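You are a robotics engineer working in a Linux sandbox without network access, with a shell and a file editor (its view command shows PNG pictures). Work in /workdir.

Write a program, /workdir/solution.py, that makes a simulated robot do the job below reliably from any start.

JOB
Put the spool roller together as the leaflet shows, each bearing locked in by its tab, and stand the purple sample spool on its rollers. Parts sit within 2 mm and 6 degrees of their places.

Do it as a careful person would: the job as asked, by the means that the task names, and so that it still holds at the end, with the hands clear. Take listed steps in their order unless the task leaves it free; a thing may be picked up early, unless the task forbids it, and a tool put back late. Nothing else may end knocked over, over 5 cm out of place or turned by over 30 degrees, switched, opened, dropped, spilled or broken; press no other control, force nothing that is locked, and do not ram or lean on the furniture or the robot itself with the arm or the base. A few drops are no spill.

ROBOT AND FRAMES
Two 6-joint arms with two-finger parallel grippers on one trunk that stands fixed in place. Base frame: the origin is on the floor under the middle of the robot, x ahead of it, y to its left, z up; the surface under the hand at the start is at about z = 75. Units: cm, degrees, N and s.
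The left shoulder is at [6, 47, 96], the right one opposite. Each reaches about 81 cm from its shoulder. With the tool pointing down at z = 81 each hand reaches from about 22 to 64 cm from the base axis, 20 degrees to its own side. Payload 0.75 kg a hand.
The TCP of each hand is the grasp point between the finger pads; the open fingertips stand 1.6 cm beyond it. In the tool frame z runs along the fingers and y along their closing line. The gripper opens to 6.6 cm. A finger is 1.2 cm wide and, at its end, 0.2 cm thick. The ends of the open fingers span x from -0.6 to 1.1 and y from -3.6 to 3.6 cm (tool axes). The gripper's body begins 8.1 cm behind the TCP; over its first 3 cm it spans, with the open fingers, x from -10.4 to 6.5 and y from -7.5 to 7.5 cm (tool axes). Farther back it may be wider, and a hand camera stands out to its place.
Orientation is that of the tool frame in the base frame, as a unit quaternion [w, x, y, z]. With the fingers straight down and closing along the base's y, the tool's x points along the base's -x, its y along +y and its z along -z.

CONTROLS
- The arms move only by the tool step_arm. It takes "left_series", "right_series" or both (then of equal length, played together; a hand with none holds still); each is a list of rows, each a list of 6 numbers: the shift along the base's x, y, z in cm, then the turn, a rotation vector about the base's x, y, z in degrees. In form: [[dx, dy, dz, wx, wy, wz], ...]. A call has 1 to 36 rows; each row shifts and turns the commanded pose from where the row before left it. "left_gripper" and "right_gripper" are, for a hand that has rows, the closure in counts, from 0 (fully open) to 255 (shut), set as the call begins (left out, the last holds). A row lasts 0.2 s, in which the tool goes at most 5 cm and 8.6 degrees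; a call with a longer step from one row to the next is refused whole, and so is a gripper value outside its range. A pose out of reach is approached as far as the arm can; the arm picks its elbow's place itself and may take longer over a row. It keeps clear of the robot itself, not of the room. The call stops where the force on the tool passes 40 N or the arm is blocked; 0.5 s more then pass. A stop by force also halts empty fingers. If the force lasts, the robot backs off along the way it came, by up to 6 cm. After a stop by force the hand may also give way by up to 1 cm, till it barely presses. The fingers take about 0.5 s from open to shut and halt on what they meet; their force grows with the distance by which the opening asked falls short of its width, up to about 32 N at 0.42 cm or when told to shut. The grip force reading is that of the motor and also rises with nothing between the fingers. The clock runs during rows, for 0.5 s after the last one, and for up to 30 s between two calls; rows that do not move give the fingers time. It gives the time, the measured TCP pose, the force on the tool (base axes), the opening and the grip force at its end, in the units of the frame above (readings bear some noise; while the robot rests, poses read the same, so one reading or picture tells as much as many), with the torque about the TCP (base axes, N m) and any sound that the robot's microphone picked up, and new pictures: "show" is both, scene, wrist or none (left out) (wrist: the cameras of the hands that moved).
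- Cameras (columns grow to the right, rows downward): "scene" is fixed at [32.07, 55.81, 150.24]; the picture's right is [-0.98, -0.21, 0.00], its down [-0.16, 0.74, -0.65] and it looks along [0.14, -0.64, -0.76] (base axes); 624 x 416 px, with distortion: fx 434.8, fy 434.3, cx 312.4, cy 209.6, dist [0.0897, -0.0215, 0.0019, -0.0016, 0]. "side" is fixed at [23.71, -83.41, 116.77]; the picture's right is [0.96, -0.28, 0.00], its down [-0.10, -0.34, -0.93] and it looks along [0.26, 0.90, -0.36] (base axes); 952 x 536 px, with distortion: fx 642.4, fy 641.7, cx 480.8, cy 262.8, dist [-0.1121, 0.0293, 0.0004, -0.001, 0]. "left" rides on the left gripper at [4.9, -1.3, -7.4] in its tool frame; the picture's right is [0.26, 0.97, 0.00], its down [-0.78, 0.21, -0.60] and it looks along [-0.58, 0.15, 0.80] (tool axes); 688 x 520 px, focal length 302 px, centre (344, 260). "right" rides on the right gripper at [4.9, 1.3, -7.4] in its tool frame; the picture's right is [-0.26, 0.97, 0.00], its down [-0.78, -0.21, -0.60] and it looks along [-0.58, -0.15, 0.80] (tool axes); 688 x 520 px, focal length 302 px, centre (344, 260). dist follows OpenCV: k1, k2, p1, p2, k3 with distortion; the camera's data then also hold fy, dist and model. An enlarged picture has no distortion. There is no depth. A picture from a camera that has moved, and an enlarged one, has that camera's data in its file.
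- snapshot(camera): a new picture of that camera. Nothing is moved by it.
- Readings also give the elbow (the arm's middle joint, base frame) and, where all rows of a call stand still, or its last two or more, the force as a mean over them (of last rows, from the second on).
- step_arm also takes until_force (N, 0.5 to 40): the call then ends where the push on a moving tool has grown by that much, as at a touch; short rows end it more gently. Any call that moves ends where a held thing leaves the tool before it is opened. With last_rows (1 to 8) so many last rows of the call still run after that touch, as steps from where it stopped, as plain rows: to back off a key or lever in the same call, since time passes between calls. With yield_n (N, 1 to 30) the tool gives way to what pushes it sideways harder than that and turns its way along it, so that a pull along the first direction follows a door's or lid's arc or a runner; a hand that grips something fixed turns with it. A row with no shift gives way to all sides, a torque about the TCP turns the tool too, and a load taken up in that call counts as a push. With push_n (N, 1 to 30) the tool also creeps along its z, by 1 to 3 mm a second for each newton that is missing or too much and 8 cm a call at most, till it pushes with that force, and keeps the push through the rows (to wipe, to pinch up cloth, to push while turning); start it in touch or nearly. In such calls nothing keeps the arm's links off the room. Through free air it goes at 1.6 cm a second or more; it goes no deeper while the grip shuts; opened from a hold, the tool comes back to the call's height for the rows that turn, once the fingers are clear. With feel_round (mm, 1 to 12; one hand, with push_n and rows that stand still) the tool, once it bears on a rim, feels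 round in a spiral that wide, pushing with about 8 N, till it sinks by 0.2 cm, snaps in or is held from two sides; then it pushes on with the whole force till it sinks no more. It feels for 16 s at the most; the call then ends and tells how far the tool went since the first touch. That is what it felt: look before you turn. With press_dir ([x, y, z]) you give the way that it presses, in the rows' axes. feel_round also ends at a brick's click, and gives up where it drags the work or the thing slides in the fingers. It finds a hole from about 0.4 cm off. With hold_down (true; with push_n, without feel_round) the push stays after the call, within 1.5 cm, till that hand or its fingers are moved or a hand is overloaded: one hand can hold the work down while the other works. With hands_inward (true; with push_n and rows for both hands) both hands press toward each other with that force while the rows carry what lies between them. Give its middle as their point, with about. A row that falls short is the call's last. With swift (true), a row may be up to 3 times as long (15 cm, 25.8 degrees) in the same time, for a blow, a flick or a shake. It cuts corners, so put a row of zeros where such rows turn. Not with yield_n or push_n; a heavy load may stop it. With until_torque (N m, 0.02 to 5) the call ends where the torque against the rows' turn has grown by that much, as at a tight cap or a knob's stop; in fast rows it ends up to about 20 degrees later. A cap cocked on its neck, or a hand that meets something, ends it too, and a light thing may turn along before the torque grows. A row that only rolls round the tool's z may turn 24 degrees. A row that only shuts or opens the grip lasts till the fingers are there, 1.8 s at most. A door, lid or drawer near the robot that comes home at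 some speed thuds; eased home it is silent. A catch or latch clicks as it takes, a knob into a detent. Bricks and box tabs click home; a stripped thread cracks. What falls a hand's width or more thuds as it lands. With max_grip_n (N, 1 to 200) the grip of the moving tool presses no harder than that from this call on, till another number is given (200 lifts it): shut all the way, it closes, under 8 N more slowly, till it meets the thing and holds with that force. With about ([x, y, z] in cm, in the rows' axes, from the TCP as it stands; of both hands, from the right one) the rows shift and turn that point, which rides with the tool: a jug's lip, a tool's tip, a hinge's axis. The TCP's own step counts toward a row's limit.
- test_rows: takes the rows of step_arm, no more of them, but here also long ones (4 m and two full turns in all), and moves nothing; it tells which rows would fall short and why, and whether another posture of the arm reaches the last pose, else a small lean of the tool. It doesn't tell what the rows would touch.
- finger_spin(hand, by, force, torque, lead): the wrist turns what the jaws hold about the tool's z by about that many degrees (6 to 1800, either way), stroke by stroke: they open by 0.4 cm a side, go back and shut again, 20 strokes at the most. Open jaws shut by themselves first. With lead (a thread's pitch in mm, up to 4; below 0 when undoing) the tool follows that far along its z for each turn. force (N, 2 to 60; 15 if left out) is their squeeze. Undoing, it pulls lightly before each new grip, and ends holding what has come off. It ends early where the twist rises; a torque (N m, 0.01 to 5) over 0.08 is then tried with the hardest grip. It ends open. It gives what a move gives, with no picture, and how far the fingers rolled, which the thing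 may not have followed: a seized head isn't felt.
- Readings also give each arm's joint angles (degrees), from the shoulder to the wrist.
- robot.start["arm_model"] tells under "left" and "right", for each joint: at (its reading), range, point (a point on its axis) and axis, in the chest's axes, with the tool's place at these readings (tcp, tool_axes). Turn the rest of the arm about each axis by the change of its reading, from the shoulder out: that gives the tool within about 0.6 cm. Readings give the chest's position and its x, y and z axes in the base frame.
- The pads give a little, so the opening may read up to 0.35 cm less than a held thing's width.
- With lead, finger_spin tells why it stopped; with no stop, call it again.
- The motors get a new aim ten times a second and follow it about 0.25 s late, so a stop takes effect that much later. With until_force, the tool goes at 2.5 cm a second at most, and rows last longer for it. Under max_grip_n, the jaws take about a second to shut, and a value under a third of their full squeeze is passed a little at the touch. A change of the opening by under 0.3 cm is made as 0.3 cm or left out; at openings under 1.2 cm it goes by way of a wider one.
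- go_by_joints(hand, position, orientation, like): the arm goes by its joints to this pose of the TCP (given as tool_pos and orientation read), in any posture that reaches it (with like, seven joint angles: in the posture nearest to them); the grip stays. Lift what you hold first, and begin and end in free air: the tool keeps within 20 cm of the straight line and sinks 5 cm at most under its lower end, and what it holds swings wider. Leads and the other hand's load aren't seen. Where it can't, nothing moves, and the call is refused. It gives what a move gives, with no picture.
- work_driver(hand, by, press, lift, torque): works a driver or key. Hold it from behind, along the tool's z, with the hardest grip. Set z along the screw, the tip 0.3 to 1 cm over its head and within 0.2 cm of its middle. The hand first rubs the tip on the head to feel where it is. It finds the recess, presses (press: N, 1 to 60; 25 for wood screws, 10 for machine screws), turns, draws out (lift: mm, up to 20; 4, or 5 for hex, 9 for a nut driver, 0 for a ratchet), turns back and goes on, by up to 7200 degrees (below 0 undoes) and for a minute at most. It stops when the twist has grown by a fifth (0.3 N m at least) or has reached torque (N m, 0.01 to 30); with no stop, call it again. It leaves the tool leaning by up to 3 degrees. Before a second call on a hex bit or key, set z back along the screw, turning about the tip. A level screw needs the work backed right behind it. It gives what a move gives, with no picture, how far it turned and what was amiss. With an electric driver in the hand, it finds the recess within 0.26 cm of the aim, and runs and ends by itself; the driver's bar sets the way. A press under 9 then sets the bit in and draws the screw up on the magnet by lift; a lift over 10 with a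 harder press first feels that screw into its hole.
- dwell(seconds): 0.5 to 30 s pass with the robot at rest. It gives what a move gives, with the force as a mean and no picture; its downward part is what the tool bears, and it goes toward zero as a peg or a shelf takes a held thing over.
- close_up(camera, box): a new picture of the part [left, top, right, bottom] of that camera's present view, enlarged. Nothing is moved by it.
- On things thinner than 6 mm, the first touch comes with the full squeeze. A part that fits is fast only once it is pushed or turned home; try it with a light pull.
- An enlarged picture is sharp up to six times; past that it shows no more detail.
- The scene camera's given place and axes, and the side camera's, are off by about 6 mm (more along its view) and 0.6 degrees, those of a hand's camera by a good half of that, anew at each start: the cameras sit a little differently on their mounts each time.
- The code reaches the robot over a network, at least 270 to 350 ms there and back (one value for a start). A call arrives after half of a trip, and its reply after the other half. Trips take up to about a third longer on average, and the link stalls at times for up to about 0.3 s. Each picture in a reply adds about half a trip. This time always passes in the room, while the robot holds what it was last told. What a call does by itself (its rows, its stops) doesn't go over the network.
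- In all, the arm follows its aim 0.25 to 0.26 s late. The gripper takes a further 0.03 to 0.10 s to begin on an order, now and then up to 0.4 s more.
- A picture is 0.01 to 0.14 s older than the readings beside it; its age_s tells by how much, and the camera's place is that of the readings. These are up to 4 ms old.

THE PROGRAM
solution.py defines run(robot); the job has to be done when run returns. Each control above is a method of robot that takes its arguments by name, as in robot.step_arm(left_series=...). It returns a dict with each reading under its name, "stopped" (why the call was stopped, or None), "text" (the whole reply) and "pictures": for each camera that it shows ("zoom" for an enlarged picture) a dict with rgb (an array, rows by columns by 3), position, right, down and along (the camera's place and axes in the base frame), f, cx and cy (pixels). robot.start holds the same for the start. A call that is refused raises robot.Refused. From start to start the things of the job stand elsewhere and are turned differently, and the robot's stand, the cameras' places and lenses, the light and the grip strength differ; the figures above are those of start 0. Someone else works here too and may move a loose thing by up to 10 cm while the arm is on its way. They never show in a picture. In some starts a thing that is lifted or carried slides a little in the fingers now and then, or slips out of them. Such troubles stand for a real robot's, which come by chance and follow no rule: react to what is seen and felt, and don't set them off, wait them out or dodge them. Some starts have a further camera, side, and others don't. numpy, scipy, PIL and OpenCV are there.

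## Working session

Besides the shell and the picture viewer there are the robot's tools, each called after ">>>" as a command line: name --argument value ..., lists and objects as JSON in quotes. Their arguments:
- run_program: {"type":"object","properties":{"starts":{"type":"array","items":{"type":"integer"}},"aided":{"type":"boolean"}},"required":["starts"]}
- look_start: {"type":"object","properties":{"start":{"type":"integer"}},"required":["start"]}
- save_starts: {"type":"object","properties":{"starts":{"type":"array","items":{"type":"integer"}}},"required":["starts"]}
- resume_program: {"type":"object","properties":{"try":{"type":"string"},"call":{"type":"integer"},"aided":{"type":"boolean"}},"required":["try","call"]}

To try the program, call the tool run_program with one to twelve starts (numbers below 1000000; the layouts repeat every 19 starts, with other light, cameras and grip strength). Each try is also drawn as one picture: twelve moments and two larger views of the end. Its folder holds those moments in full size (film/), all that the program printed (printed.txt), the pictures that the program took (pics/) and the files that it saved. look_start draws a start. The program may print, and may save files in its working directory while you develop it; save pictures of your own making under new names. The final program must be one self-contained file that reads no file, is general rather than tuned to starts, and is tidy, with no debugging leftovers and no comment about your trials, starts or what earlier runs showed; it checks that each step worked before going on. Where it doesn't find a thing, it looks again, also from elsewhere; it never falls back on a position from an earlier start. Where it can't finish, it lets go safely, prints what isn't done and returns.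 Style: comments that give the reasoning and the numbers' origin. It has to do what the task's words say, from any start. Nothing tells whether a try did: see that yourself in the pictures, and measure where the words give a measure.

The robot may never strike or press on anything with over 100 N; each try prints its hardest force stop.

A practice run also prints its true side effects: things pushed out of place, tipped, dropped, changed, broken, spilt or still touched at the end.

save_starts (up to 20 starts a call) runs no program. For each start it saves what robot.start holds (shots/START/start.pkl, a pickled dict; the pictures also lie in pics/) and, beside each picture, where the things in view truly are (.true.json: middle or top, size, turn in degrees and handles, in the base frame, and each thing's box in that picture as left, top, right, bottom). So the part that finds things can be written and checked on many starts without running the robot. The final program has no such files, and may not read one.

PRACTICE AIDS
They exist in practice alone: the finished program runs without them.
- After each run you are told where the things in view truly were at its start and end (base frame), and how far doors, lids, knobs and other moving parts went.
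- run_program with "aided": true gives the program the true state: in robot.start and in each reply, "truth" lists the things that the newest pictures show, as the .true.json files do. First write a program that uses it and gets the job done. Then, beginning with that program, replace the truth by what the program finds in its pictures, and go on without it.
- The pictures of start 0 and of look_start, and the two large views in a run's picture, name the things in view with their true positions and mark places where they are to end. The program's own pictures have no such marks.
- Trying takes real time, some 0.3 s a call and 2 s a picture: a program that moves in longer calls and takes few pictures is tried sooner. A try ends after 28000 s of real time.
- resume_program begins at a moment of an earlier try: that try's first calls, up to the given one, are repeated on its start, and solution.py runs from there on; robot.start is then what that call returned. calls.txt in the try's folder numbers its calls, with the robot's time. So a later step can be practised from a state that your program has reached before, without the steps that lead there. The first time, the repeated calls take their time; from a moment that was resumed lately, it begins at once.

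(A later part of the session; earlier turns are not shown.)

>>> run_program --starts '[208,209,210,211,212,213,214,215,216,217,218,219]'

```text
start 208: the program ran to its end; ended at 1815 s after 818 calls; force stops 0; side effects: none; picture: runs/051_start208/film.png
truly, at the start (base frame, cm): roller base middle [39.0, 0.0, 75.7], turned -92.0 degrees; side frame middle [33.0, 14.8, 77.9], turned 96.0 degrees; roller middle [38.3, 23.8, 76.7], turned -84.0 degrees; small bearing middle [27.5, 19.6, 76.5], turned -84.0 degrees; locking tab middle [26.5, 24.3, 77.2], turned -84.0 degrees; small bearing middle [32.4, 20.1, 76.5], turned -84.0 degrees; locking tab middle [31.9, 24.9, 77.2], turned -84.0 degrees; side frame middle [32.0, -14.8, 77.9], turned -89.0 degrees; roller middle [38.4, -23.0, 76.7], turned -89.0 degrees; small bearing middle [27.1, -20.2, 76.5], turned -89.0 degrees; locking tab middle [26.7, -25.0, 77.2], turned -89.0 degrees; small bearing middle [35.3, -19.4, 76.5], turned -178.0 degrees; locking tab middle [33.7, -30.3, 75.9], turned 89.0 degrees; filament guide middle [30.8, 35.0, 77.7], turned -84.0 degrees; sample spool middle [32.5, -35.9, 82.0], turned -89.0 degrees; roller tray middle [31.7, 27.1, 75.6], turned -84.0 degrees
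truly, at the end (base frame, cm): roller base middle [34.0, -0.1, 75.7], turned -89.0 degrees; side frame middle [34.0, 4.2, 77.9], turned 91.0 degrees; roller middle [37.1, -0.1, 78.8], turned -89.0 degrees; small bearing middle [37.0, 3.8, 78.8], turned 91.0 degrees; locking tab middle [37.0, 4.4, 80.0], turned -89.0 degrees; small bearing middle [30.9, 3.7, 78.8], turned 91.0 degrees; locking tab middle [31.0, 4.2, 80.0], turned -89.0 degrees; side frame middle [34.1, -4.4, 77.9], turned -89.0 degrees; roller middle [31.0, -0.1, 78.8], turned 91.0 degrees; small bearing middle [37.1, -3.9, 78.8], turned 91.0 degrees; locking tab middle [31.1, -4.5, 80.0], turned -89.0 degrees; small bearing middle [31.0, -4.0, 78.8], turned 90.0 degrees; locking tab middle [37.1, -4.4, 80.0], turned 91.0 degrees; filament guide middle [28.4, -0.1, 77.7], turned -90.0 degrees; sample spool middle [34.0, 0.0, 85.6], turned 91.0 degrees; spool tray middle [32.4, -27.2, 75.6], turned -89.0 degrees
truly, parts that move: insert press knob slides from 0 (shut) to 75 (open) mm: -0 at the start, -0 to -0 on the way, -0 at the end

start 209: the program ran to its end; ended at 1774 s after 806 calls; force stops 0; side effects: none; picture: runs/051_start209/film.png
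truly, at the start (base frame, cm): roller base middle [52.6, -4.0, 75.7], turned -78.0 degrees; side frame middle [47.2, 10.9, 77.9], turned 91.0 degrees; roller middle [53.2, 19.4, 76.7], turned -89.0 degrees; small bearing middle [42.0, 16.1, 76.5], turned -89.0 degrees; locking tab middle [41.4, 20.9, 77.2], turned -89.0 degrees; small bearing middle [47.0, 16.3, 76.5], turned -89.0 degrees; locking tab middle [46.9, 21.1, 77.2], turned -89.0 degrees; side frame middle [46.5, -18.5, 77.9], turned -93.0 degrees; roller middle [53.3, -31.1, 76.7], turned -123.0 degrees; small bearing middle [42.8, -22.0, 76.5], turned -51.0 degrees; locking tab middle [42.3, -33.4, 75.9], turned 32.0 degrees; small bearing middle [46.3, -23.8, 76.5], turned -93.0 degrees; locking tab middle [46.4, -33.1, 75.9], turned -10.0 degrees; filament guide middle [46.7, 31.3, 77.7], turned -89.0 degrees; sample spool middle [45.5, -39.6, 82.0], turned -93.0 degrees; roller tray middle [46.9, 23.3, 75.6], turned -89.0 degrees
truly, at the end (base frame, cm): roller base middle [42.8, -1.9, 75.7], turned -87.0 degrees; side frame middle [42.6, 2.4, 77.9], turned 93.0 degrees; roller middle [45.8, -1.8, 78.8], turned -88.0 degrees; small bearing middle [39.6, 1.8, 78.8], turned -88.0 degrees; locking tab middle [45.6, 2.6, 80.0], turned -87.0 degrees; small bearing middle [45.6, 2.1, 78.8], turned -87.0 degrees; locking tab middle [39.6, 2.4, 80.0], turned -87.0 degrees; side frame middle [43.0, -6.2, 77.9], turned -87.0 degrees; roller middle [39.8, -2.1, 78.8], turned 92.0 degrees; small bearing middle [39.9, -5.9, 78.8], turned 93.0 degrees; locking tab middle [40.0, -6.4, 80.0], turned 93.0 degrees; small bearing middle [46.0, -5.7, 78.8], turned 93.0 degrees; locking tab middle [46.0, -6.2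, 80.0], turned 92.0 degrees; filament guide middle [37.2, -2.2, 77.7], turned -88.0 degrees; sample spool middle [42.8, -1.9, 85.6], turned -88.0 degrees; spool tray middle [45.9, -31.2, 75.6], turned -93.0 degrees

start 210: the program ran to its end; ended at 1727 s after 808 calls; force stops 0; side effects: none; picture: runs/051_start210/film.png
truly, at the start (base frame, cm): roller base middle [55.2, 6.9, 75.7], turned 79.0 degrees; side frame middle [45.3, 22.1, 77.9], turned 88.0 degrees; roller middle [51.8, 30.2, 76.7], turned -92.0 degrees; small bearing middle [40.5, 27.6, 76.5], turned -92.0 degrees; locking tab middle [40.2, 32.4, 77.2], turned -92.0 degrees; small bearing middle [45.5, 27.4, 76.5], turned -92.0 degrees; locking tab middle [45.7, 32.2, 77.2], turned -92.0 degrees; side frame middle [46.4, -9.5, 77.9], turned -86.0 degrees; roller middle [53.1, -17.4, 76.7], turned -86.0 degrees; small bearing middle [41.8, -15.2, 76.5], turned -86.0 degrees; locking tab middle [41.6, -20.0, 77.2], turned -86.0 degrees; small bearing middle [45.7, -16.7, 76.5], turned 98.0 degrees; locking tab middle [48.8, -24.0, 75.9], turned -21.0 degrees; filament guide middle [46.0, 42.4, 77.7], turned -92.0 degrees; sample spool middle [47.9, -30.6, 82.0], turned -86.0 degrees; spool tray middle [47.2, -21.9, 75.6], turned -86.0 degrees
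truly, at the end (base frame, cm): roller base middle [41.5, 5.4, 75.7], turned 90.0 degrees; side frame middle [41.5, 1.1, 77.9], turned -90.0 degrees; roller middle [38.5, 5.5, 78.8], turned -90.0 degrees; small bearing middle [38.5, 9.3, 78.8], turned -90.0 degrees; locking tab middle [44.5, 9.8, 80.0], turned -90.0 degrees; small bearing middle [44.6, 9.3, 78.8], turned -90.0 degrees; locking tab middle [38.5, 9.8, 80.0], turned -90.0 degrees; side frame middle [41.5, 9.7, 77.9], turned 90.0 degrees; roller middle [44.5, 5.4, 78.8], turned 90.0 degrees; small bearing middle [44.5, 1.6, 78.8], turned 90.0 degrees; locking tab middle [38.4, 1.0, 80.0], turned -90.0 degrees; small bearing middle [38.5, 1.6, 78.8], turned -90.0 degrees; locking tab middle [44.5, 1.0, 80.0], turned 90.0 degrees; filament guide middle [47.2, 5.4, 77.7], turned -90.0 degrees; sample spool middle [41.5, 5.4, 85.5], turned -90.0 degrees; roller tray middle [45.7, 34.3, 75.6], turned -92.0 degrees

start 211: the program ran to its end; ended at 1963 s after 934 calls; force stops 0; side effects: none; picture: runs/051_start211/film.png
truly, at the start (base frame, cm): roller base middle [62.9, -7.7, 75.7], turned -74.0 degrees; side frame middle [49.7, 8.3, 77.9], turned 90.0 degrees; roller middle [55.9, 16.6, 76.7], turned -90.0 degrees; small bearing middle [44.7, 13.7, 76.5], turned -90.0 degrees; locking tab middle [44.2, 18.5, 77.2], turned -90.0 degrees; small bearing middle [49.7, 13.6, 76.5], turned -90.0 degrees; locking tab middle [49.7, 18.4, 77.2], turned -90.0 degrees; side frame middle [52.9, -23.8, 77.9], turned -93.0 degrees; roller middle [58.7, -32.4, 76.7], turned -93.0 degrees; small bearing middle [47.7, -28.9, 76.5], turned -93.0 degrees; locking tab middle [47.0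, -33.7, 77.2], turned -93.0 degrees; small bearing middle [54.2, -30.9, 76.5], turned 57.0 degrees; locking tab middle [50.7, -39.4, 75.9], turned -27.0 degrees; filament guide middle [49.7, 28.6, 77.7], turned -90.0 degrees; sample spool middle [52.1, -44.9, 82.0], turned -93.0 degrees; spool tray middle [52.4, -36.1, 75.6], turned -93.0 degrees
truly, at the end (base frame, cm): roller base middle [46.5, -5.9, 75.7], turned -90.0 degrees; side frame middle [46.5, -1.5, 77.9], turned 90.0 degrees; roller middle [43.5, -5.9, 78.8], turned -90.0 degrees; small bearing middle [49.5, -2.0, 78.8], turned -90.0 degrees; locking tab middle [49.5, -1.5, 80.0], turned -90.0 degrees; small bearing middle [43.5, -2.1, 78.8], turned -90.0 degrees; locking tab middle [43.5, -1.5, 80.0], turned -90.0 degrees; side frame middle [46.5, -10.1, 77.9], turned -90.0 degrees; roller middle [49.5, -5.9, 78.8], turned -90.0 degrees; small bearing middle [43.5, -9.7, 78.8], turned 90.0 degrees; locking tab middle [43.5, -10.2, 80.0], turned 90.0 degrees; small bearing middle [49.5, -9.7, 78.8], turned -90.0 degrees; locking tab middle [49.5, -10.2, 80.0], turned 90.0 degrees; filament guide middle [40.9, -5.9, 77.7], turned -90.0 degrees; sample spool middle [46.5, -5.8, 85.5], turned -90.0 degrees; spool tray middle [52.6, -36.2, 75.6], turned -93.0 degrees

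start 212: the program ran to its end; ended at 1970 s after 862 calls; force stops 0; side effects: none; picture: runs/051_start212/film.png
truly, at the start (base frame, cm): roller base middle [36.0, -3.9, 75.7], turned -88.0 degrees; side frame middle [32.6, 10.0, 77.9], turned 94.0 degrees; roller middle [38.1, 18.7, 76.7], turned -86.0 degrees; small bearing middle [27.2, 14.9, 76.5], turned -86.0 degrees; locking tab middle [26.3, 19.7, 77.2], turned -86.0 degrees; small bearing middle [32.2, 15.3, 76.5], turned -86.0 degrees; locking tab middle [31.8, 20.1, 77.2], turned -86.0 degrees; side frame middle [31.8, -19.2, 77.9], turned -90.0 degrees; roller middle [38.3, -26.5, 76.7], turned -177.0 degrees; small bearing middle [26.8, -24.5, 76.5], turned -90.0 degrees; locking tab middle [26.3, -29.3, 77.2], turned -90.0 degrees; small bearing middle [31.0, -22.9, 76.5], turned 93.0 degrees; locking tab middle [35.0, -34.5, 75.9], turned -26.0 degrees; filament guide middle [31.1, 30.2, 77.7], turned -86.0 degrees; sample spool middle [31.9, -40.3, 82.0], turned -90.0 degrees; roller tray middle [31.7, 22.3, 75.6], turned -86.0 degrees
truly, at the end (base frame, cm): roller base middle [35.9, -4.0, 75.7], turned -87.0 degrees; side frame middle [35.7, 0.3, 77.9], turned 93.0 degrees; roller middle [32.9, -4.1, 78.8], turned -87.0 degrees; small bearing middle [38.7, 0.1, 78.8], turned 93.0 degrees; locking tab middle [32.7, 0.3, 80.0], turned -87.0 degrees; small bearing middle [32.7, -0.2, 78.8], turned 93.0 degrees; locking tab middle [38.7, 0.6, 80.0], turned -87.0 degrees; side frame middle [36.1, -8.3, 77.9], turned -87.0 degrees; roller middle [39.0, -3.8, 78.8], turned 93.0 degrees; small bearing middle [39.1, -7.6, 78.8], turned -87.0 degrees; locking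 tab middle [33.2, -8.5, 80.0], turned -87.0 degrees; small bearing middle [33.1, -8.0, 78.8], turned -87.0 degrees; locking tab middle [39.1, -8.2, 80.0], turned 93.0 degrees; filament guide middle [30.3, -4.2, 77.7], turned 93.0 degrees; sample spool middle [35.9, -3.9, 85.5], turned 93.0 degrees; spool tray middle [31.8, -31.5, 75.6], turned -90.0 degrees
truly, parts that move: brass insert slides from 0 (shut) to 3 (open) mm: 0 at the start, 0 to 0 on the way, 0 at the end

start 213: the program ran to its end; ended at 3216 s after 1272 calls; force stops 0; side effects: none; picture: runs/051_start213/film.png
truly, at the start (base frame, cm): roller base middle [45.1, -7.2, 75.7], turned 81.0 degrees; side frame middle [45.9, 6.6, 77.9], turned 93.0 degrees; roller middle [51.7, 15.3, 76.7], turned -87.0 degrees; small bearing middle [40.7, 11.7, 76.5], turned -87.0 degrees; locking tab middle [39.9, 16.5, 77.2], turned -87.0 degrees; small bearing middle [45.7, 12.0, 76.5], turned -87.0 degrees; locking tab middle [45.4, 16.8, 77.2], turned -87.0 degrees; side frame middle [48.1, -25.0, 77.9], turned -93.0 degrees; roller middle [55.9, -32.1, 76.7], turned -83.0 degrees; small bearing middle [42.8, -30.1, 76.5], turned -93.0 degrees; locking tab middle [41.5, -38.6, 75.9], turned -63.0 degrees; small bearing middle [49.7, -33.0, 76.5], turned -144.0 degrees; locking tab middle [46.3, -39.2, 75.9], turned 132.0 degrees; filament guide middle [44.9, 27.0, 77.7], turned -87.0 degrees; sample spool middle [47.0, -46.1, 82.0], turned -93.0 degrees; roller tray middle [45.3, 19.0, 75.6], turned -87.0 degrees
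truly, at the end (base frame, cm): roller base middle [41.9, -7.2, 75.7], turned -90.0 degrees; side frame middle [41.9, -2.9, 77.9], turned 90.0 degrees; roller middle [38.9, -7.2, 78.8], turned -90.0 degrees; small bearing middle [44.9, -3.4, 78.8], turned -90.0 degrees; locking tab middle [44.9, -2.8, 80.0], turned -90.0 degrees; small bearing middle [38.9, -3.4, 78.8], turned -90.0 degrees; locking tab middle [38.9, -2.8, 80.0], turned -90.0 degrees; side frame middle [41.8, -11.5, 77.9], turned -90.0 degrees; roller middle [44.9, -7.1, 78.8], turned 90.0 degrees; small bearing middle [38.8, -11.0, 78.8], turned 89.0 degrees; locking tab middle [44.9, -11.6, 80.0], turned 90.0 degrees; small bearing middle [44.9, -11.1, 78.8], turned 90.0 degrees; locking tab middle [53.6, -39.7, 75.9], turned -60.0 degrees; filament guide middle [45.0, 26.9, 77.7], turned -87.0 degrees; sample spool middle [47.0, -46.1, 82.0], turned -93.0 degrees; spool tray middle [47.4, -37.3, 75.6], turned -93.0 degrees
truly, parts that move: brass insert slides from 0 (shut) to 3 (open) mm: 0 at the start, 0 to 0 on the way, 0 at the end

start 214: the program ran to its end; ended at 1714 s after 684 calls; force stops 0; side effects: none; picture: runs/051_start214/film.png
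truly, at the start (base frame, cm): roller base middle [41.5, -13.9, 75.7], turned -107.0 degrees; side frame middle [43.7, 0.8, 77.9], turned 89.0 degrees; roller middle [50.0, 9.0, 76.7], turned -91.0 degrees; small bearing middle [38.7, 6.2, 76.5], turned -91.0 degrees; locking tab middle [38.4, 11.0, 77.2], turned -91.0 degrees; small bearing middle [43.7, 6.1, 76.5], turned -91.0 degrees; locking tab middle [43.9, 10.9, 77.2], turned -91.0 degrees; side frame middle [41.0, -29.1, 77.9], turned -87.0 degrees; roller middle [47.6, -37.2, 76.7], turned -87.0 degrees; small bearing middle [36.2, -34.7, 76.5], turned -87.0 degrees; locking tab middle [36.0, -39.5, 77.2], turned -87.0 degrees; small bearing middle [41.2, -34.4, 76.5], turned -87.0 degrees; locking tab middle [41.5, -39.2, 77.2], turned -87.0 degrees; filament guide middle [44.1, 21.1, 77.7], turned -91.0 degrees; sample spool middle [42.1, -50.2, 82.0], turned -87.0 degrees; roller tray middle [43.9, 13.1, 75.6], turned -91.0 degrees
truly, at the end (base frame, cm): roller base middle [37.3, -12.5, 75.7], turned -90.0 degrees; side frame middle [37.3, -16.8, 77.9], turned -90.0 degrees; roller middle [50.0, 8.9, 76.7], turned -91.0 degrees; small bearing middle [38.7, 6.2, 76.5], turned -91.0 degrees; locking tab middle [38.3, 11.0, 77.2], turned -91.0 degrees; small bearing middle [43.7, 6.1, 76.5], turned -91.0 degrees; locking tab middle [43.8, 10.9, 77.2], turned -91.0 degrees; side frame middle [37.9, -22.3, 76.2], turned -85.0 degrees; roller middle [47.6, -37.5, 76.7], turned -87.0 degrees; small bearing middle [36.2, -35.1, 76.5], turned -87.0 degrees; locking tab middle [36.0, -40.0, 77.2], turned -87.0 degrees; small bearing middle [41.2, -34.9, 76.5], turned -87.0 degrees; locking tab middle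 [41.5, -39.7, 77.2], turned -87.0 degrees; filament guide middle [44.0, 21.1, 77.7], turned -91.0 degrees; sample spool middle [42.1, -50.7, 82.0], turned -87.0 degrees; spool tray middle [41.6, -41.9, 75.6], turned -87.0 degrees

start 215: the program ran to its end; ended at 1951 s after 912 calls; force stops 0; side effects: none; picture: runs/051_start215/film.png
truly, at the start (base frame, cm): roller base middle [52.9, -3.5, 75.7], turned 178.0 degrees; side frame middle [46.8, 10.2, 77.9], turned 89.0 degrees; roller middle [53.1, 18.5, 76.7], turned -91.0 degrees; small bearing middle [41.9, 15.7, 76.5], turned -91.0 degrees; locking tab middle [41.5, 20.5, 77.2], turned -91.0 degrees; small bearing middle [46.9, 15.6, 76.5], turned -91.0 degrees; locking tab middle [47.0, 20.4, 77.2], turned -91.0 degrees; side frame middle [46.8, -19.2, 77.9], turned -90.0 degrees; roller middle [53.0, -27.5, 76.7], turned -90.0 degrees; small bearing middle [40.9, -22.7, 76.5], turned 144.0 degrees; locking tab middle [41.3, -29.3, 77.2], turned -90.0 degrees; small bearing middle [46.8, -24.5, 76.5], turned -90.0 degrees; locking tab middle [44.3, -32.5, 75.9], turned -76.0 degrees; filament guide middle [47.1, 30.6, 77.7], turned -91.0 degrees; sample spool middle [46.9, -40.3, 82.0], turned -90.0 degrees; roller tray middle [47.0, 22.6, 75.6], turned -91.0 degrees
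truly, at the end (base frame, cm): roller base middle [43.0, -2.7, 75.7], turned -89.0 degrees; side frame middle [42.9, 1.6, 77.9], turned 91.0 degrees; roller middle [46.0, -2.7, 78.8], turned -89.0 degrees; small bearing middle [45.9, 1.2, 78.8], turned -89.0 degrees; locking tab middle [39.9, 1.6, 80.0], turned -89.0 degrees; small bearing middle [39.9, 1.0, 78.8], turned -89.0 degrees; locking tab middle [45.9, 1.7, 80.0], turned -89.0 degrees; side frame middle [43.0, -7.0, 77.9], turned -89.0 degrees; roller middle [39.9, -2.8, 78.8], turned 91.0 degrees; small bearing middle [40.0, -6.6, 78.8], turned -90.0 degrees; locking tab middle [40.1, -7.1, 80.0], turned -90.0 degrees; small bearing middle [46.1, -6.6, 78.8], turned 91.0 degrees; locking tab middle [46.0, -7.1, 80.0], turned 91.0 degrees; filament guide middle [37.4, -2.8, 77.7], turned -89.0 degrees; sample spool middle [43.0, -2.7, 85.5], turned -89.0 degrees; spool tray middle [46.9, -31.6, 75.6], turned -90.0 degrees

start 216: the program ran to its end; ended at 2506 s after 1160 calls; force stops 0; side effects: none; picture: runs/051_start216/film.png
truly, at the start (base frame, cm): roller base middle [50.1, -4.6, 75.7], turned 72.0 degrees; side frame middle [51.7, 10.5, 77.9], turned 95.0 degrees; roller middle [57.1, 19.3, 76.7], turned -85.0 degrees; small bearing middle [46.2, 15.4, 76.5], turned -85.0 degrees; locking tab middle [45.3, 20.1, 77.2], turned -85.0 degrees; small bearing middle [51.2, 15.8, 76.5], turned -85.0 degrees; locking tab middle [50.8, 20.6, 77.2], turned -85.0 degrees; side frame middle [51.8, -19.2, 77.9], turned -90.0 degrees; roller middle [58.0, -27.5, 76.7], turned -90.0 degrees; small bearing middle [46.8, -26.6, 76.5], turned 52.0 degrees; locking tab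 middle [46.3, -29.3, 77.2], turned -90.0 degrees; small bearing middle [53.6, -24.6, 76.5], turned 1.0 degrees; locking tab middle [53.7, -30.4, 76.3], turned 121.0 degrees; filament guide middle [49.9, 30.8, 77.7], turned -85.0 degrees; sample spool middle [51.9, -40.3, 82.0], turned -90.0 degrees; roller tray middle [50.6, 22.8, 75.6], turned -85.0 degrees
truly, at the end (base frame, cm): roller base middle [47.5, -3.0, 75.7], turned -92.0 degrees; side frame middle [47.6, 1.3, 77.9], turned 88.0 degrees; roller middle [50.5, -3.1, 78.8], turned -92.0 degrees; small bearing middle [50.6, 0.8, 78.8], turned -92.0 degrees; locking tab middle [50.7, 1.3, 80.0], turned -92.0 degrees; small bearing middle [44.6, 0.9, 78.8], turned -92.0 degrees; locking tab middle [44.7, 1.5, 80.0], turned -92.0 degrees; side frame middle [47.4, -7.3, 77.9], turned -92.0 degrees; roller middle [44.5, -2.9, 78.8], turned 88.0 degrees; small bearing middle [50.4, -6.8, 78.8], turned -92.0 degrees; locking tab middle [44.4, -7.3, 80.0], turned -92.0 degrees; locking tab middle [50.4, -7.4, 80.0], turned 88.0 degrees; filament guide middle [41.9, -2.8, 77.7], turned -92.0 degrees; sample spool middle [47.5, -2.9, 85.5], turned -92.0 degrees; spool tray middle [51.7, -31.5, 75.6], turned -90.0 degrees; roller tray middle [49.9, 24.3, 75.6], turned -87.0 degrees

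start 217: the program ran to its end; ended at 2427 s after 1071 calls; force stops 0; side effects: none; picture: runs/051_start217/film.png
truly, at the start (base frame, cm): roller base middle [43.4, -0.5, 75.7], turned -92.0 degrees; side frame middle [34.6, 12.4, 77.9], turned 91.0 degrees; roller middle [40.7, 20.9, 76.7], turned -89.0 degrees; small bearing middle [29.5, 17.7, 76.5], turned -89.0 degrees; locking tab middle [28.9, 22.4, 77.2], turned -89.0 degrees; small bearing middle [34.5, 17.8, 76.5], turned -89.0 degrees; locking tab middle [34.4, 22.6, 77.2], turned -89.0 degrees; side frame middle [36.8, -14.2, 77.9], turned -90.0 degrees; roller middle [43.0, -22.5, 76.7], turned -90.0 degrees; small bearing middle [31.8, -19.5, 76.5], turned -90.0 degrees; locking tab middle [31.3, -24.3, 77.2], turned -90.0 degrees; small bearing middle [39.3, -20.9, 76.5], turned 76.0 degrees; locking tab middle [33.9, -29.0, 75.9], turned 159.0 degrees; filament guide middle [34.2, 32.7, 77.7], turned -89.0 degrees; sample spool middle [36.9, -35.3, 82.0], turned -90.0 degrees; spool tray middle [36.8, -26.5, 75.6], turned -90.0 degrees
truly, at the end (base frame, cm): roller base middle [35.2, 0.5, 75.7], turned -89.0 degrees; side frame middle [35.1, 4.8, 77.9], turned 91.0 degrees; roller middle [32.1, 0.5, 78.8], turned 91.0 degrees; small bearing middle [38.1, 4.4, 78.8], turned 91.0 degrees; locking tab middle [32.1, 4.8, 80.0], turned -89.0 degrees; small bearing middle [32.1, 4.3, 78.8], turned 91.0 degrees; locking tab middle [38.1, 5.0, 80.0], turned -89.0 degrees; side frame middle [35.2, -3.8, 77.9], turned -89.0 degrees; roller middle [38.2, 0.6, 78.8], turned 91.0 degrees; locking tab middle [32.3, -3.9, 80.0], turned -89.0 degrees; small bearing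 middle [38.2, -3.2, 78.8], turned -89.0 degrees; locking tab middle [38.3, -3.7, 80.0], turned 91.0 degrees; filament guide middle [29.6, 0.4, 77.7], turned -89.0 degrees; sample spool middle [35.1, 0.6, 85.5], turned -89.0 degrees; spool tray middle [36.7, -26.5, 75.6], turned -90.0 degrees; roller tray middle [34.5, 24.7, 75.6], turned -89.0 degrees
truly, parts that move: brass insert slides from 0 (shut) to 3 (open) mm: 0 at the start, 0 to 0 on the way, 0 at the end

start 218: the program ran to its end; ended at 2044 s after 934 calls; force stops 0; side effects: none; picture: runs/051_start218/film.png
truly, at the start (base frame, cm): roller base middle [35.3, -0.3, 75.7], turned -85.0 degrees; side frame middle [32.7, 12.9, 77.9], turned 88.0 degrees; roller middle [39.1, 21.0, 76.7], turned -92.0 degrees; small bearing middle [27.8, 18.4, 76.5], turned -92.0 degrees; locking tab middle [27.5, 23.2, 77.2], turned -92.0 degrees; small bearing middle [32.8, 18.2, 76.5], turned -92.0 degrees; locking tab middle [33.0, 23.0, 77.2], turned -92.0 degrees; side frame middle [32.0, -15.2, 77.9], turned -91.0 degrees; roller middle [38.1, -23.7, 76.7], turned -91.0 degrees; small bearing middle [26.9, -20.4, 76.5], turned -91.0 degrees; locking tab middle [26.3, -25.2, 77.2], turned -91.0 degrees; small bearing middle [31.9, -20.5, 76.5], turned -91.0 degrees; locking tab middle [31.8, -25.3, 77.2], turned -91.0 degrees; filament guide middle [33.3, 33.2, 77.7], turned -92.0 degrees; sample spool middle [31.7, -36.3, 82.0], turned -91.0 degrees; spool tray middle [31.8, -27.5, 75.6], turned -91.0 degrees
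truly, at the end (base frame, cm): roller base middle [35.3, -0.4, 75.7], turned -85.0 degrees; side frame middle [35.0, 3.9, 77.9], turned 95.0 degrees; roller middle [38.4, -0.2, 78.8], turned -85.0 degrees; small bearing middle [38.0, 3.6, 78.8], turned 95.0 degrees; locking tab middle [32.0, 3.7, 80.0], turned -85.0 degrees; small bearing middle [32.0, 3.1, 78.8], turned -85.0 degrees; locking tab middle [38.0, 4.1, 80.0], turned -85.0 degrees; side frame middle [35.7, -4.7, 77.9], turned -85.0 degrees; roller middle [32.3, -0.7, 78.8], turned -85.0 degrees; small bearing middle [38.7, -4.0, 78.8], turned 95.0 degrees; locking tab middle [38.7, -4.5, 80.0], turned -85.0 degrees; locking tab middle [32.7, -5.0, 80.0], turned 95.0 degrees; filament guide middle [29.8, -0.9, 77.7], turned 95.0 degrees; sample spool middle [35.4, -0.5, 85.5], turned -85.0 degrees; spool tray middle [31.7, -27.5, 75.6], turned -91.0 degrees; roller tray middle [33.1, 24.6, 75.6], turned -92.0 degrees
truly, parts that move: insert press knob slides from 0 (shut) to 75 (open) mm: -0 at the start, -0 to -0 on the way, -0 at the end; brass insert slides from 0 (shut) to 3 (open) mm: 0 at the start, 0 to 0 on the way, 0 at the end

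start 219: the program ran to its end; ended at 2593 s after 1221 calls; force stops 0; side effects: sr spool on the floor; picture: runs/051_start219/film.png
truly, at the start (base frame, cm): roller base middle [52.9, -7.8, 75.7], turned 165.0 degrees; side frame middle [48.6, 7.3, 77.9], turned 90.0 degrees; roller middle [54.7, 15.7, 76.7], turned -90.0 degrees; small bearing middle [43.5, 12.6, 76.5], turned -90.0 degrees; locking tab middle [43.0, 17.4, 77.2], turned -90.0 degrees; small bearing middle [48.5, 12.7, 76.5], turned -90.0 degrees; locking tab middle [48.5, 17.5, 77.2], turned -90.0 degrees; side frame middle [46.8, -24.2, 77.9], turned -90.0 degrees; roller middle [53.0, -32.5, 76.7], turned -90.0 degrees; small bearing middle [41.8, -29.5, 76.5], turned -90.0 degrees; locking tab middle [41.3, -34.3, 77.2], turned -90.0 degrees; small bearing middle [46.8, -29.5, 76.5], turned -90.0 degrees; locking tab middle [46.8, -34.3, 77.2], turned -90.0 degrees; filament guide middle [48.5, 27.7, 77.7], turned -90.0 degrees; sample spool middle [46.7, -46.3, 82.0], turned -86.0 degrees; spool tray middle [46.8, -36.5, 75.6], turned -90.0 degrees
truly, at the end (base frame, cm): roller base middle [43.7, -6.2, 75.7], turned -90.0 degrees; side frame middle [43.8, -10.5, 77.9], turned -90.0 degrees; roller middle [46.7, -6.2, 78.8], turned -89.0 degrees; small bearing middle [46.7, -2.4, 78.8], turned -90.0 degrees; locking tab middle [46.7, -1.9, 80.0], turned -90.0 degrees; small bearing middle [40.7, -2.5, 78.8], turned -90.0 degrees; locking tab middle [40.7, -1.9, 80.0], turned -90.0 degrees; side frame middle [43.7, -1.9, 77.9], turned 90.0 degrees; roller middle [40.7, -6.3, 78.8], turned 90.0 degrees; small bearing middle [40.8, -10.1, 78.8], turned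 -90.0 degrees; locking tab middle [46.8, -10.6, 80.0], turned -90.0 degrees; small bearing middle [46.8, -10.1, 78.8], turned -90.0 degrees; locking tab middle [40.8, -10.7, 80.0], turned 90.0 degrees; filament guide middle [38.1, -6.3, 77.7], turned -88.0 degrees; sample spool middle [14.4, -77.2, 6.6], turned -3.0 degrees; spool tray middle [46.7, -36.6, 75.6], turned -90.0 degrees
truly, parts that move: brass insert slides from 0 (shut) to 3 (open) mm: 0 at the start, 0 to 0 on the way, 0 at the end
```

```bash
cd /workdir/runs; grep -c CHAOS 051*/log.txt | tr '\n' ' '; echo; grep -h "  ends" 051*/log.txt | sort | uniq -c; grep -H "Trying again" 051*/log.txt | grep -v chaos | sed 's/051_start//; s/.log.txt:Trying again//' | cut -c1-90 | uniq -c; grep -n "CHAOS\|Trying\|FOUND\|put_down\|== CP\|SHOVE\|shoved\| take " 051_start214/log.txt | sed 's/  */ /g; s/\[ /[/g' | cut -c1-150 | head -50
```

```text
051_start208/log.txt:3 051_start209/log.txt:4 051_start210/log.txt:6 051_start211/log.txt:5 051_start212/log.txt:4 051_start213/log.txt:3 051_start214/log.txt:3 051_start215/log.txt:5 051_start216/log.txt:3 051_start217/log.txt:5 051_start218/log.txt:7 051_start219/log.txt:4 
      2   ends -2
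     10   ends 1
     30   ends 2
      1 208: the fingers do not get round the spool
      2 211: the fingers do not get round the frame
      1 211: the fingers shut to the wrong width for the guide
      2 211: the spool sits badly in the fingers
      1 212: stopped in row 5 (right hand): the held thing left the tool; the commanded pose is no
      1 212: stopped in row 6 (right hand): the held thing left the tool; the commanded pose is no
      1 213: the tab does not go down
      1 213: a bearing is not to be found
      3 213: not to be found: bearing
      4 214: the frame does not come to lie handily
      1 215: the fingers do not get round the base
      1 216: the fingers shut to the wrong width for the tab
      1 216: the guide does not go in
      1 217: the spool stands on a flange
      3 218: the bearing sits badly in the fingers
      1 218: a bearing does not go home
      1 219: stopped in row 9 (right hand): the held thing left the tool; the commanded pose is no
      1 219: stopped in row 4 (right hand): the held thing left the tool; the commanded pose is no
      1 219: stopped in row 5 (right hand): the held thing left the tool; the commanded pose is no
      2 219: the fingers shut to the wrong width for the frame
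      1 219: a spool is not to be found
      3 219: not to be found: spool
1:== CP 0 get_ready t 0 cpu 1 pics 0
56:== CP 98 place_base t 250 cpu 32 pics 53
60: take 102 right base cost 1.5 w 6.06 gap 6.60 lean 0 [41.82 -13.5 75.65]
64: put_down 111 base [37.98 -12.25 75. ]
65:CHAOS drop 112 right base 2 2 [37.87 -12.24 77.98]
67:Trying again: chaos: the held thing left the tool
73: FOUND base [37.97 -12.17 75.65] up [-0. 0. 1.] yaw 0
74:== CP 118 place_base t 288 cpu 35 pics 58
75:== CP 118 build_in frame t 288 cpu 35 pics 58
78: take 122 right frame cost 3.4 w 1.13 gap 2.33 lean 12 [43.9 1.18 77.89]
82:CHAOS drop 133 right frame 12 22 [42.55 -8.73 81.77]
84:Trying again: chaos: the held thing left the tool
89: FOUND frame [39.32 -7.7 77.56] up [0. 1. 0.] yaw -96
90:== CP 139 build_in frame t 333 cpu 40 pics 63
92: take 142 right frame cost 14.4 w 1.78 gap 2.18 lean 45 [39.42 -7.82 77.59]
109:== CP 168 build_in frame t 393 cpu 42 pics 70
111: take 171 right frame cost 1.3 w 1.13 gap 2.33 lean 0 [41.43 -28.7 77.9 ]
115:CHAOS drop 179 right frame 4 24 [41.98 -26.97 84.54]
117:Trying again: chaos: the held thing left the tool
122: FOUND frame [41.06 -21.24 76.26] up [0. 1. 0.] yaw 180
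123:== CP 185 build_in frame t 428 cpu 47 pics 75
124: SHOVE 185 frame [41.06 -21.24 76.26] up [0. 1. 0.]
128: FOUND frame [41.06 -21.26 76.26] up [0. 1. 0.] yaw 180
132: FOUND frame [40.99 -21.4 76.26] up [0. 1. 0.] yaw 179
133: shoved [40.99 -21.4 76.26] up [0. 1. 0.]
134: SHOVE 201 frame [40.99 -21.4 76.26] up [0. 1. 0.]
138: FOUND frame [40.98 -21.38 76.26] up [0. 1. 0.] yaw 179
142: FOUND frame [40.8 -21.38 76.26] up [0. 1. 0.] yaw 179
143: shoved [40.8 -21.38 76.26] up [0. 1. 0.]
144: SHOVE 215 frame [40.8 -21.38 76.26] up [0. 1. 0.]
148: FOUND frame [40.83 -21.4 76.26] up [0. 1. 0.] yaw 179
152: FOUND frame [39.14 -21.93 76.25] up [0. 1. 0.] yaw -178
153: shoved [39.14 -21.93 76.25] up [0. 1. 0.]
154: SHOVE 230 frame [39.14 -21.93 76.25] up [0. 1. 0.]
158: FOUND frame [39.12 -21.91 76.26] up [0. 1. 0.] yaw -178
162: FOUND frame [38.99 -21.6 76.26] up [0. 1. 0.] yaw -175
163: shoved [38.99 -21.6 76.26] up [0. 1. 0.]
164: SHOVE 244 frame [38.99 -21.6 76.26] up [0. 1. 0.]
168: FOUND frame [38.99 -21.62 76.26] up [0. 1. 0.] yaw -175
172: FOUND frame [37.73 -22.04 76.26] up [0. 1. 0.] yaw -175
173: shoved [37.73 -22.04 76.26] up [0. 1. 0.]
174: SHOVE 259 frame [37.73 -22.04 76.26] up [0. 1. 0.]
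178: FOUND frame [37.73 -22. 76.26] up [0. 1. 0.] yaw -175
182: FOUND frame [37.71 -22.05 76.26] up [0. 1. 0.] yaw -175
183: shoved [37.71 -22.05 76.26] up [0. 1. 0.]
184: SHOVE 273 frame [37.71 -22.05 76.26] up [0. 1. 0.]
188: FOUND frame [37.72 -22.05 76.26] up [0. 1. 0.] yaw -175
192: FOUND frame [38.1 -22.19 76.25] up [0. 1. 0.] yaw -177
193: shoved [38.1 -22.19 76.25] up [0. 1. 0.]
194: SHOVE 290 frame [38.1 -22.19 76.25] up [0. 1. 0.]
```

```bash
cd /workdir/dev; ls; wc -l src/*.py; cat build.sh; ls ../runs | tail -15
```

```text
a1.py
a2.py
a3.py
astcmp.py
base.py
base_fit.pkl
bearing_fit.pkl
build.sh
cal.pkl
chaos.py
cmp.py
cp.py
dbg.py
dev.py
e.py
e1.py
e10.py
e11.py
e12.py
e13.py
e14.py
e15.py
e16.py
e17.py
e18.py
e19.py
e2.py
e20.py
e21.py
e22.py
e23.py
e24.py
e25.py
e26.py
e27.py
e3.py
e4.py
e5.py
e6.py
e7.py
e8.py
e9.py
ed.py
f1.py
f2.py
fn.sh
frame_fit.pkl
full.py
geo.py
guide_fit.pkl
h1.py
h2.py
holds.pkl
ld.py
lib.py
lib_before.py
lint.py
log.txt
m_fing.py
m_frame.py
m_rest.py
mc.py
mc_bearing.pkl
mc_frame.pkl
mc_guide.pkl
mc_roller.pkl
mc_spool.pkl
mc_tab.pkl
mkhold.py
mont.py
off.py
olddev.py
quiet.py
rawof.py
roller_fit.pkl
shape.py
sm.py
solution_048.py
solution_050.py
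spool_fit.pkl
src
src_bak1
src_bak10
src_bak11
src_bak12
src_bak13
src_bak13b
src_bak2
src_bak3
src_bak4
src_bak5
src_bak6
src_bak7
src_bak8
src_bak9
t1.py
t10.py
t11.py
t12.py
t13.py
t14.py
t2.py
t20.py
t21.py
t22.py
t23.py
t24.py
t3.py
t4.py
t5.py
t6.py
t7.py
t8.py
t9.py
tab_fit.pkl
thold.py
truth.pkl
tsits.py
tsits2.py
tsits3.py
vh.py
x.py
   122 src/10_geo.py
   381 src/20_shapes.py
   280 src/30_arm.py
   309 src/40_vision.py
   170 src/50_kinds.py
    67 src/60_calib.py
   316 src/70_cell.py
   208 src/80_plan.py
   225 src/85_hands.py
   584 src/90_job.py
  2662 total
#!/bin/sh
# usage: build.sh [dev tail files]
cd /workdir/dev; cat src/*.py > lib.py; cat lib.py "$@" > ../solution.py
050_start205
050_start206
050_start207
051_start208
051_start209
051_start210
051_start211
051_start212
051_start213
051_start214
051_start215
051_start216
051_start217
051_start218
051_start219
```

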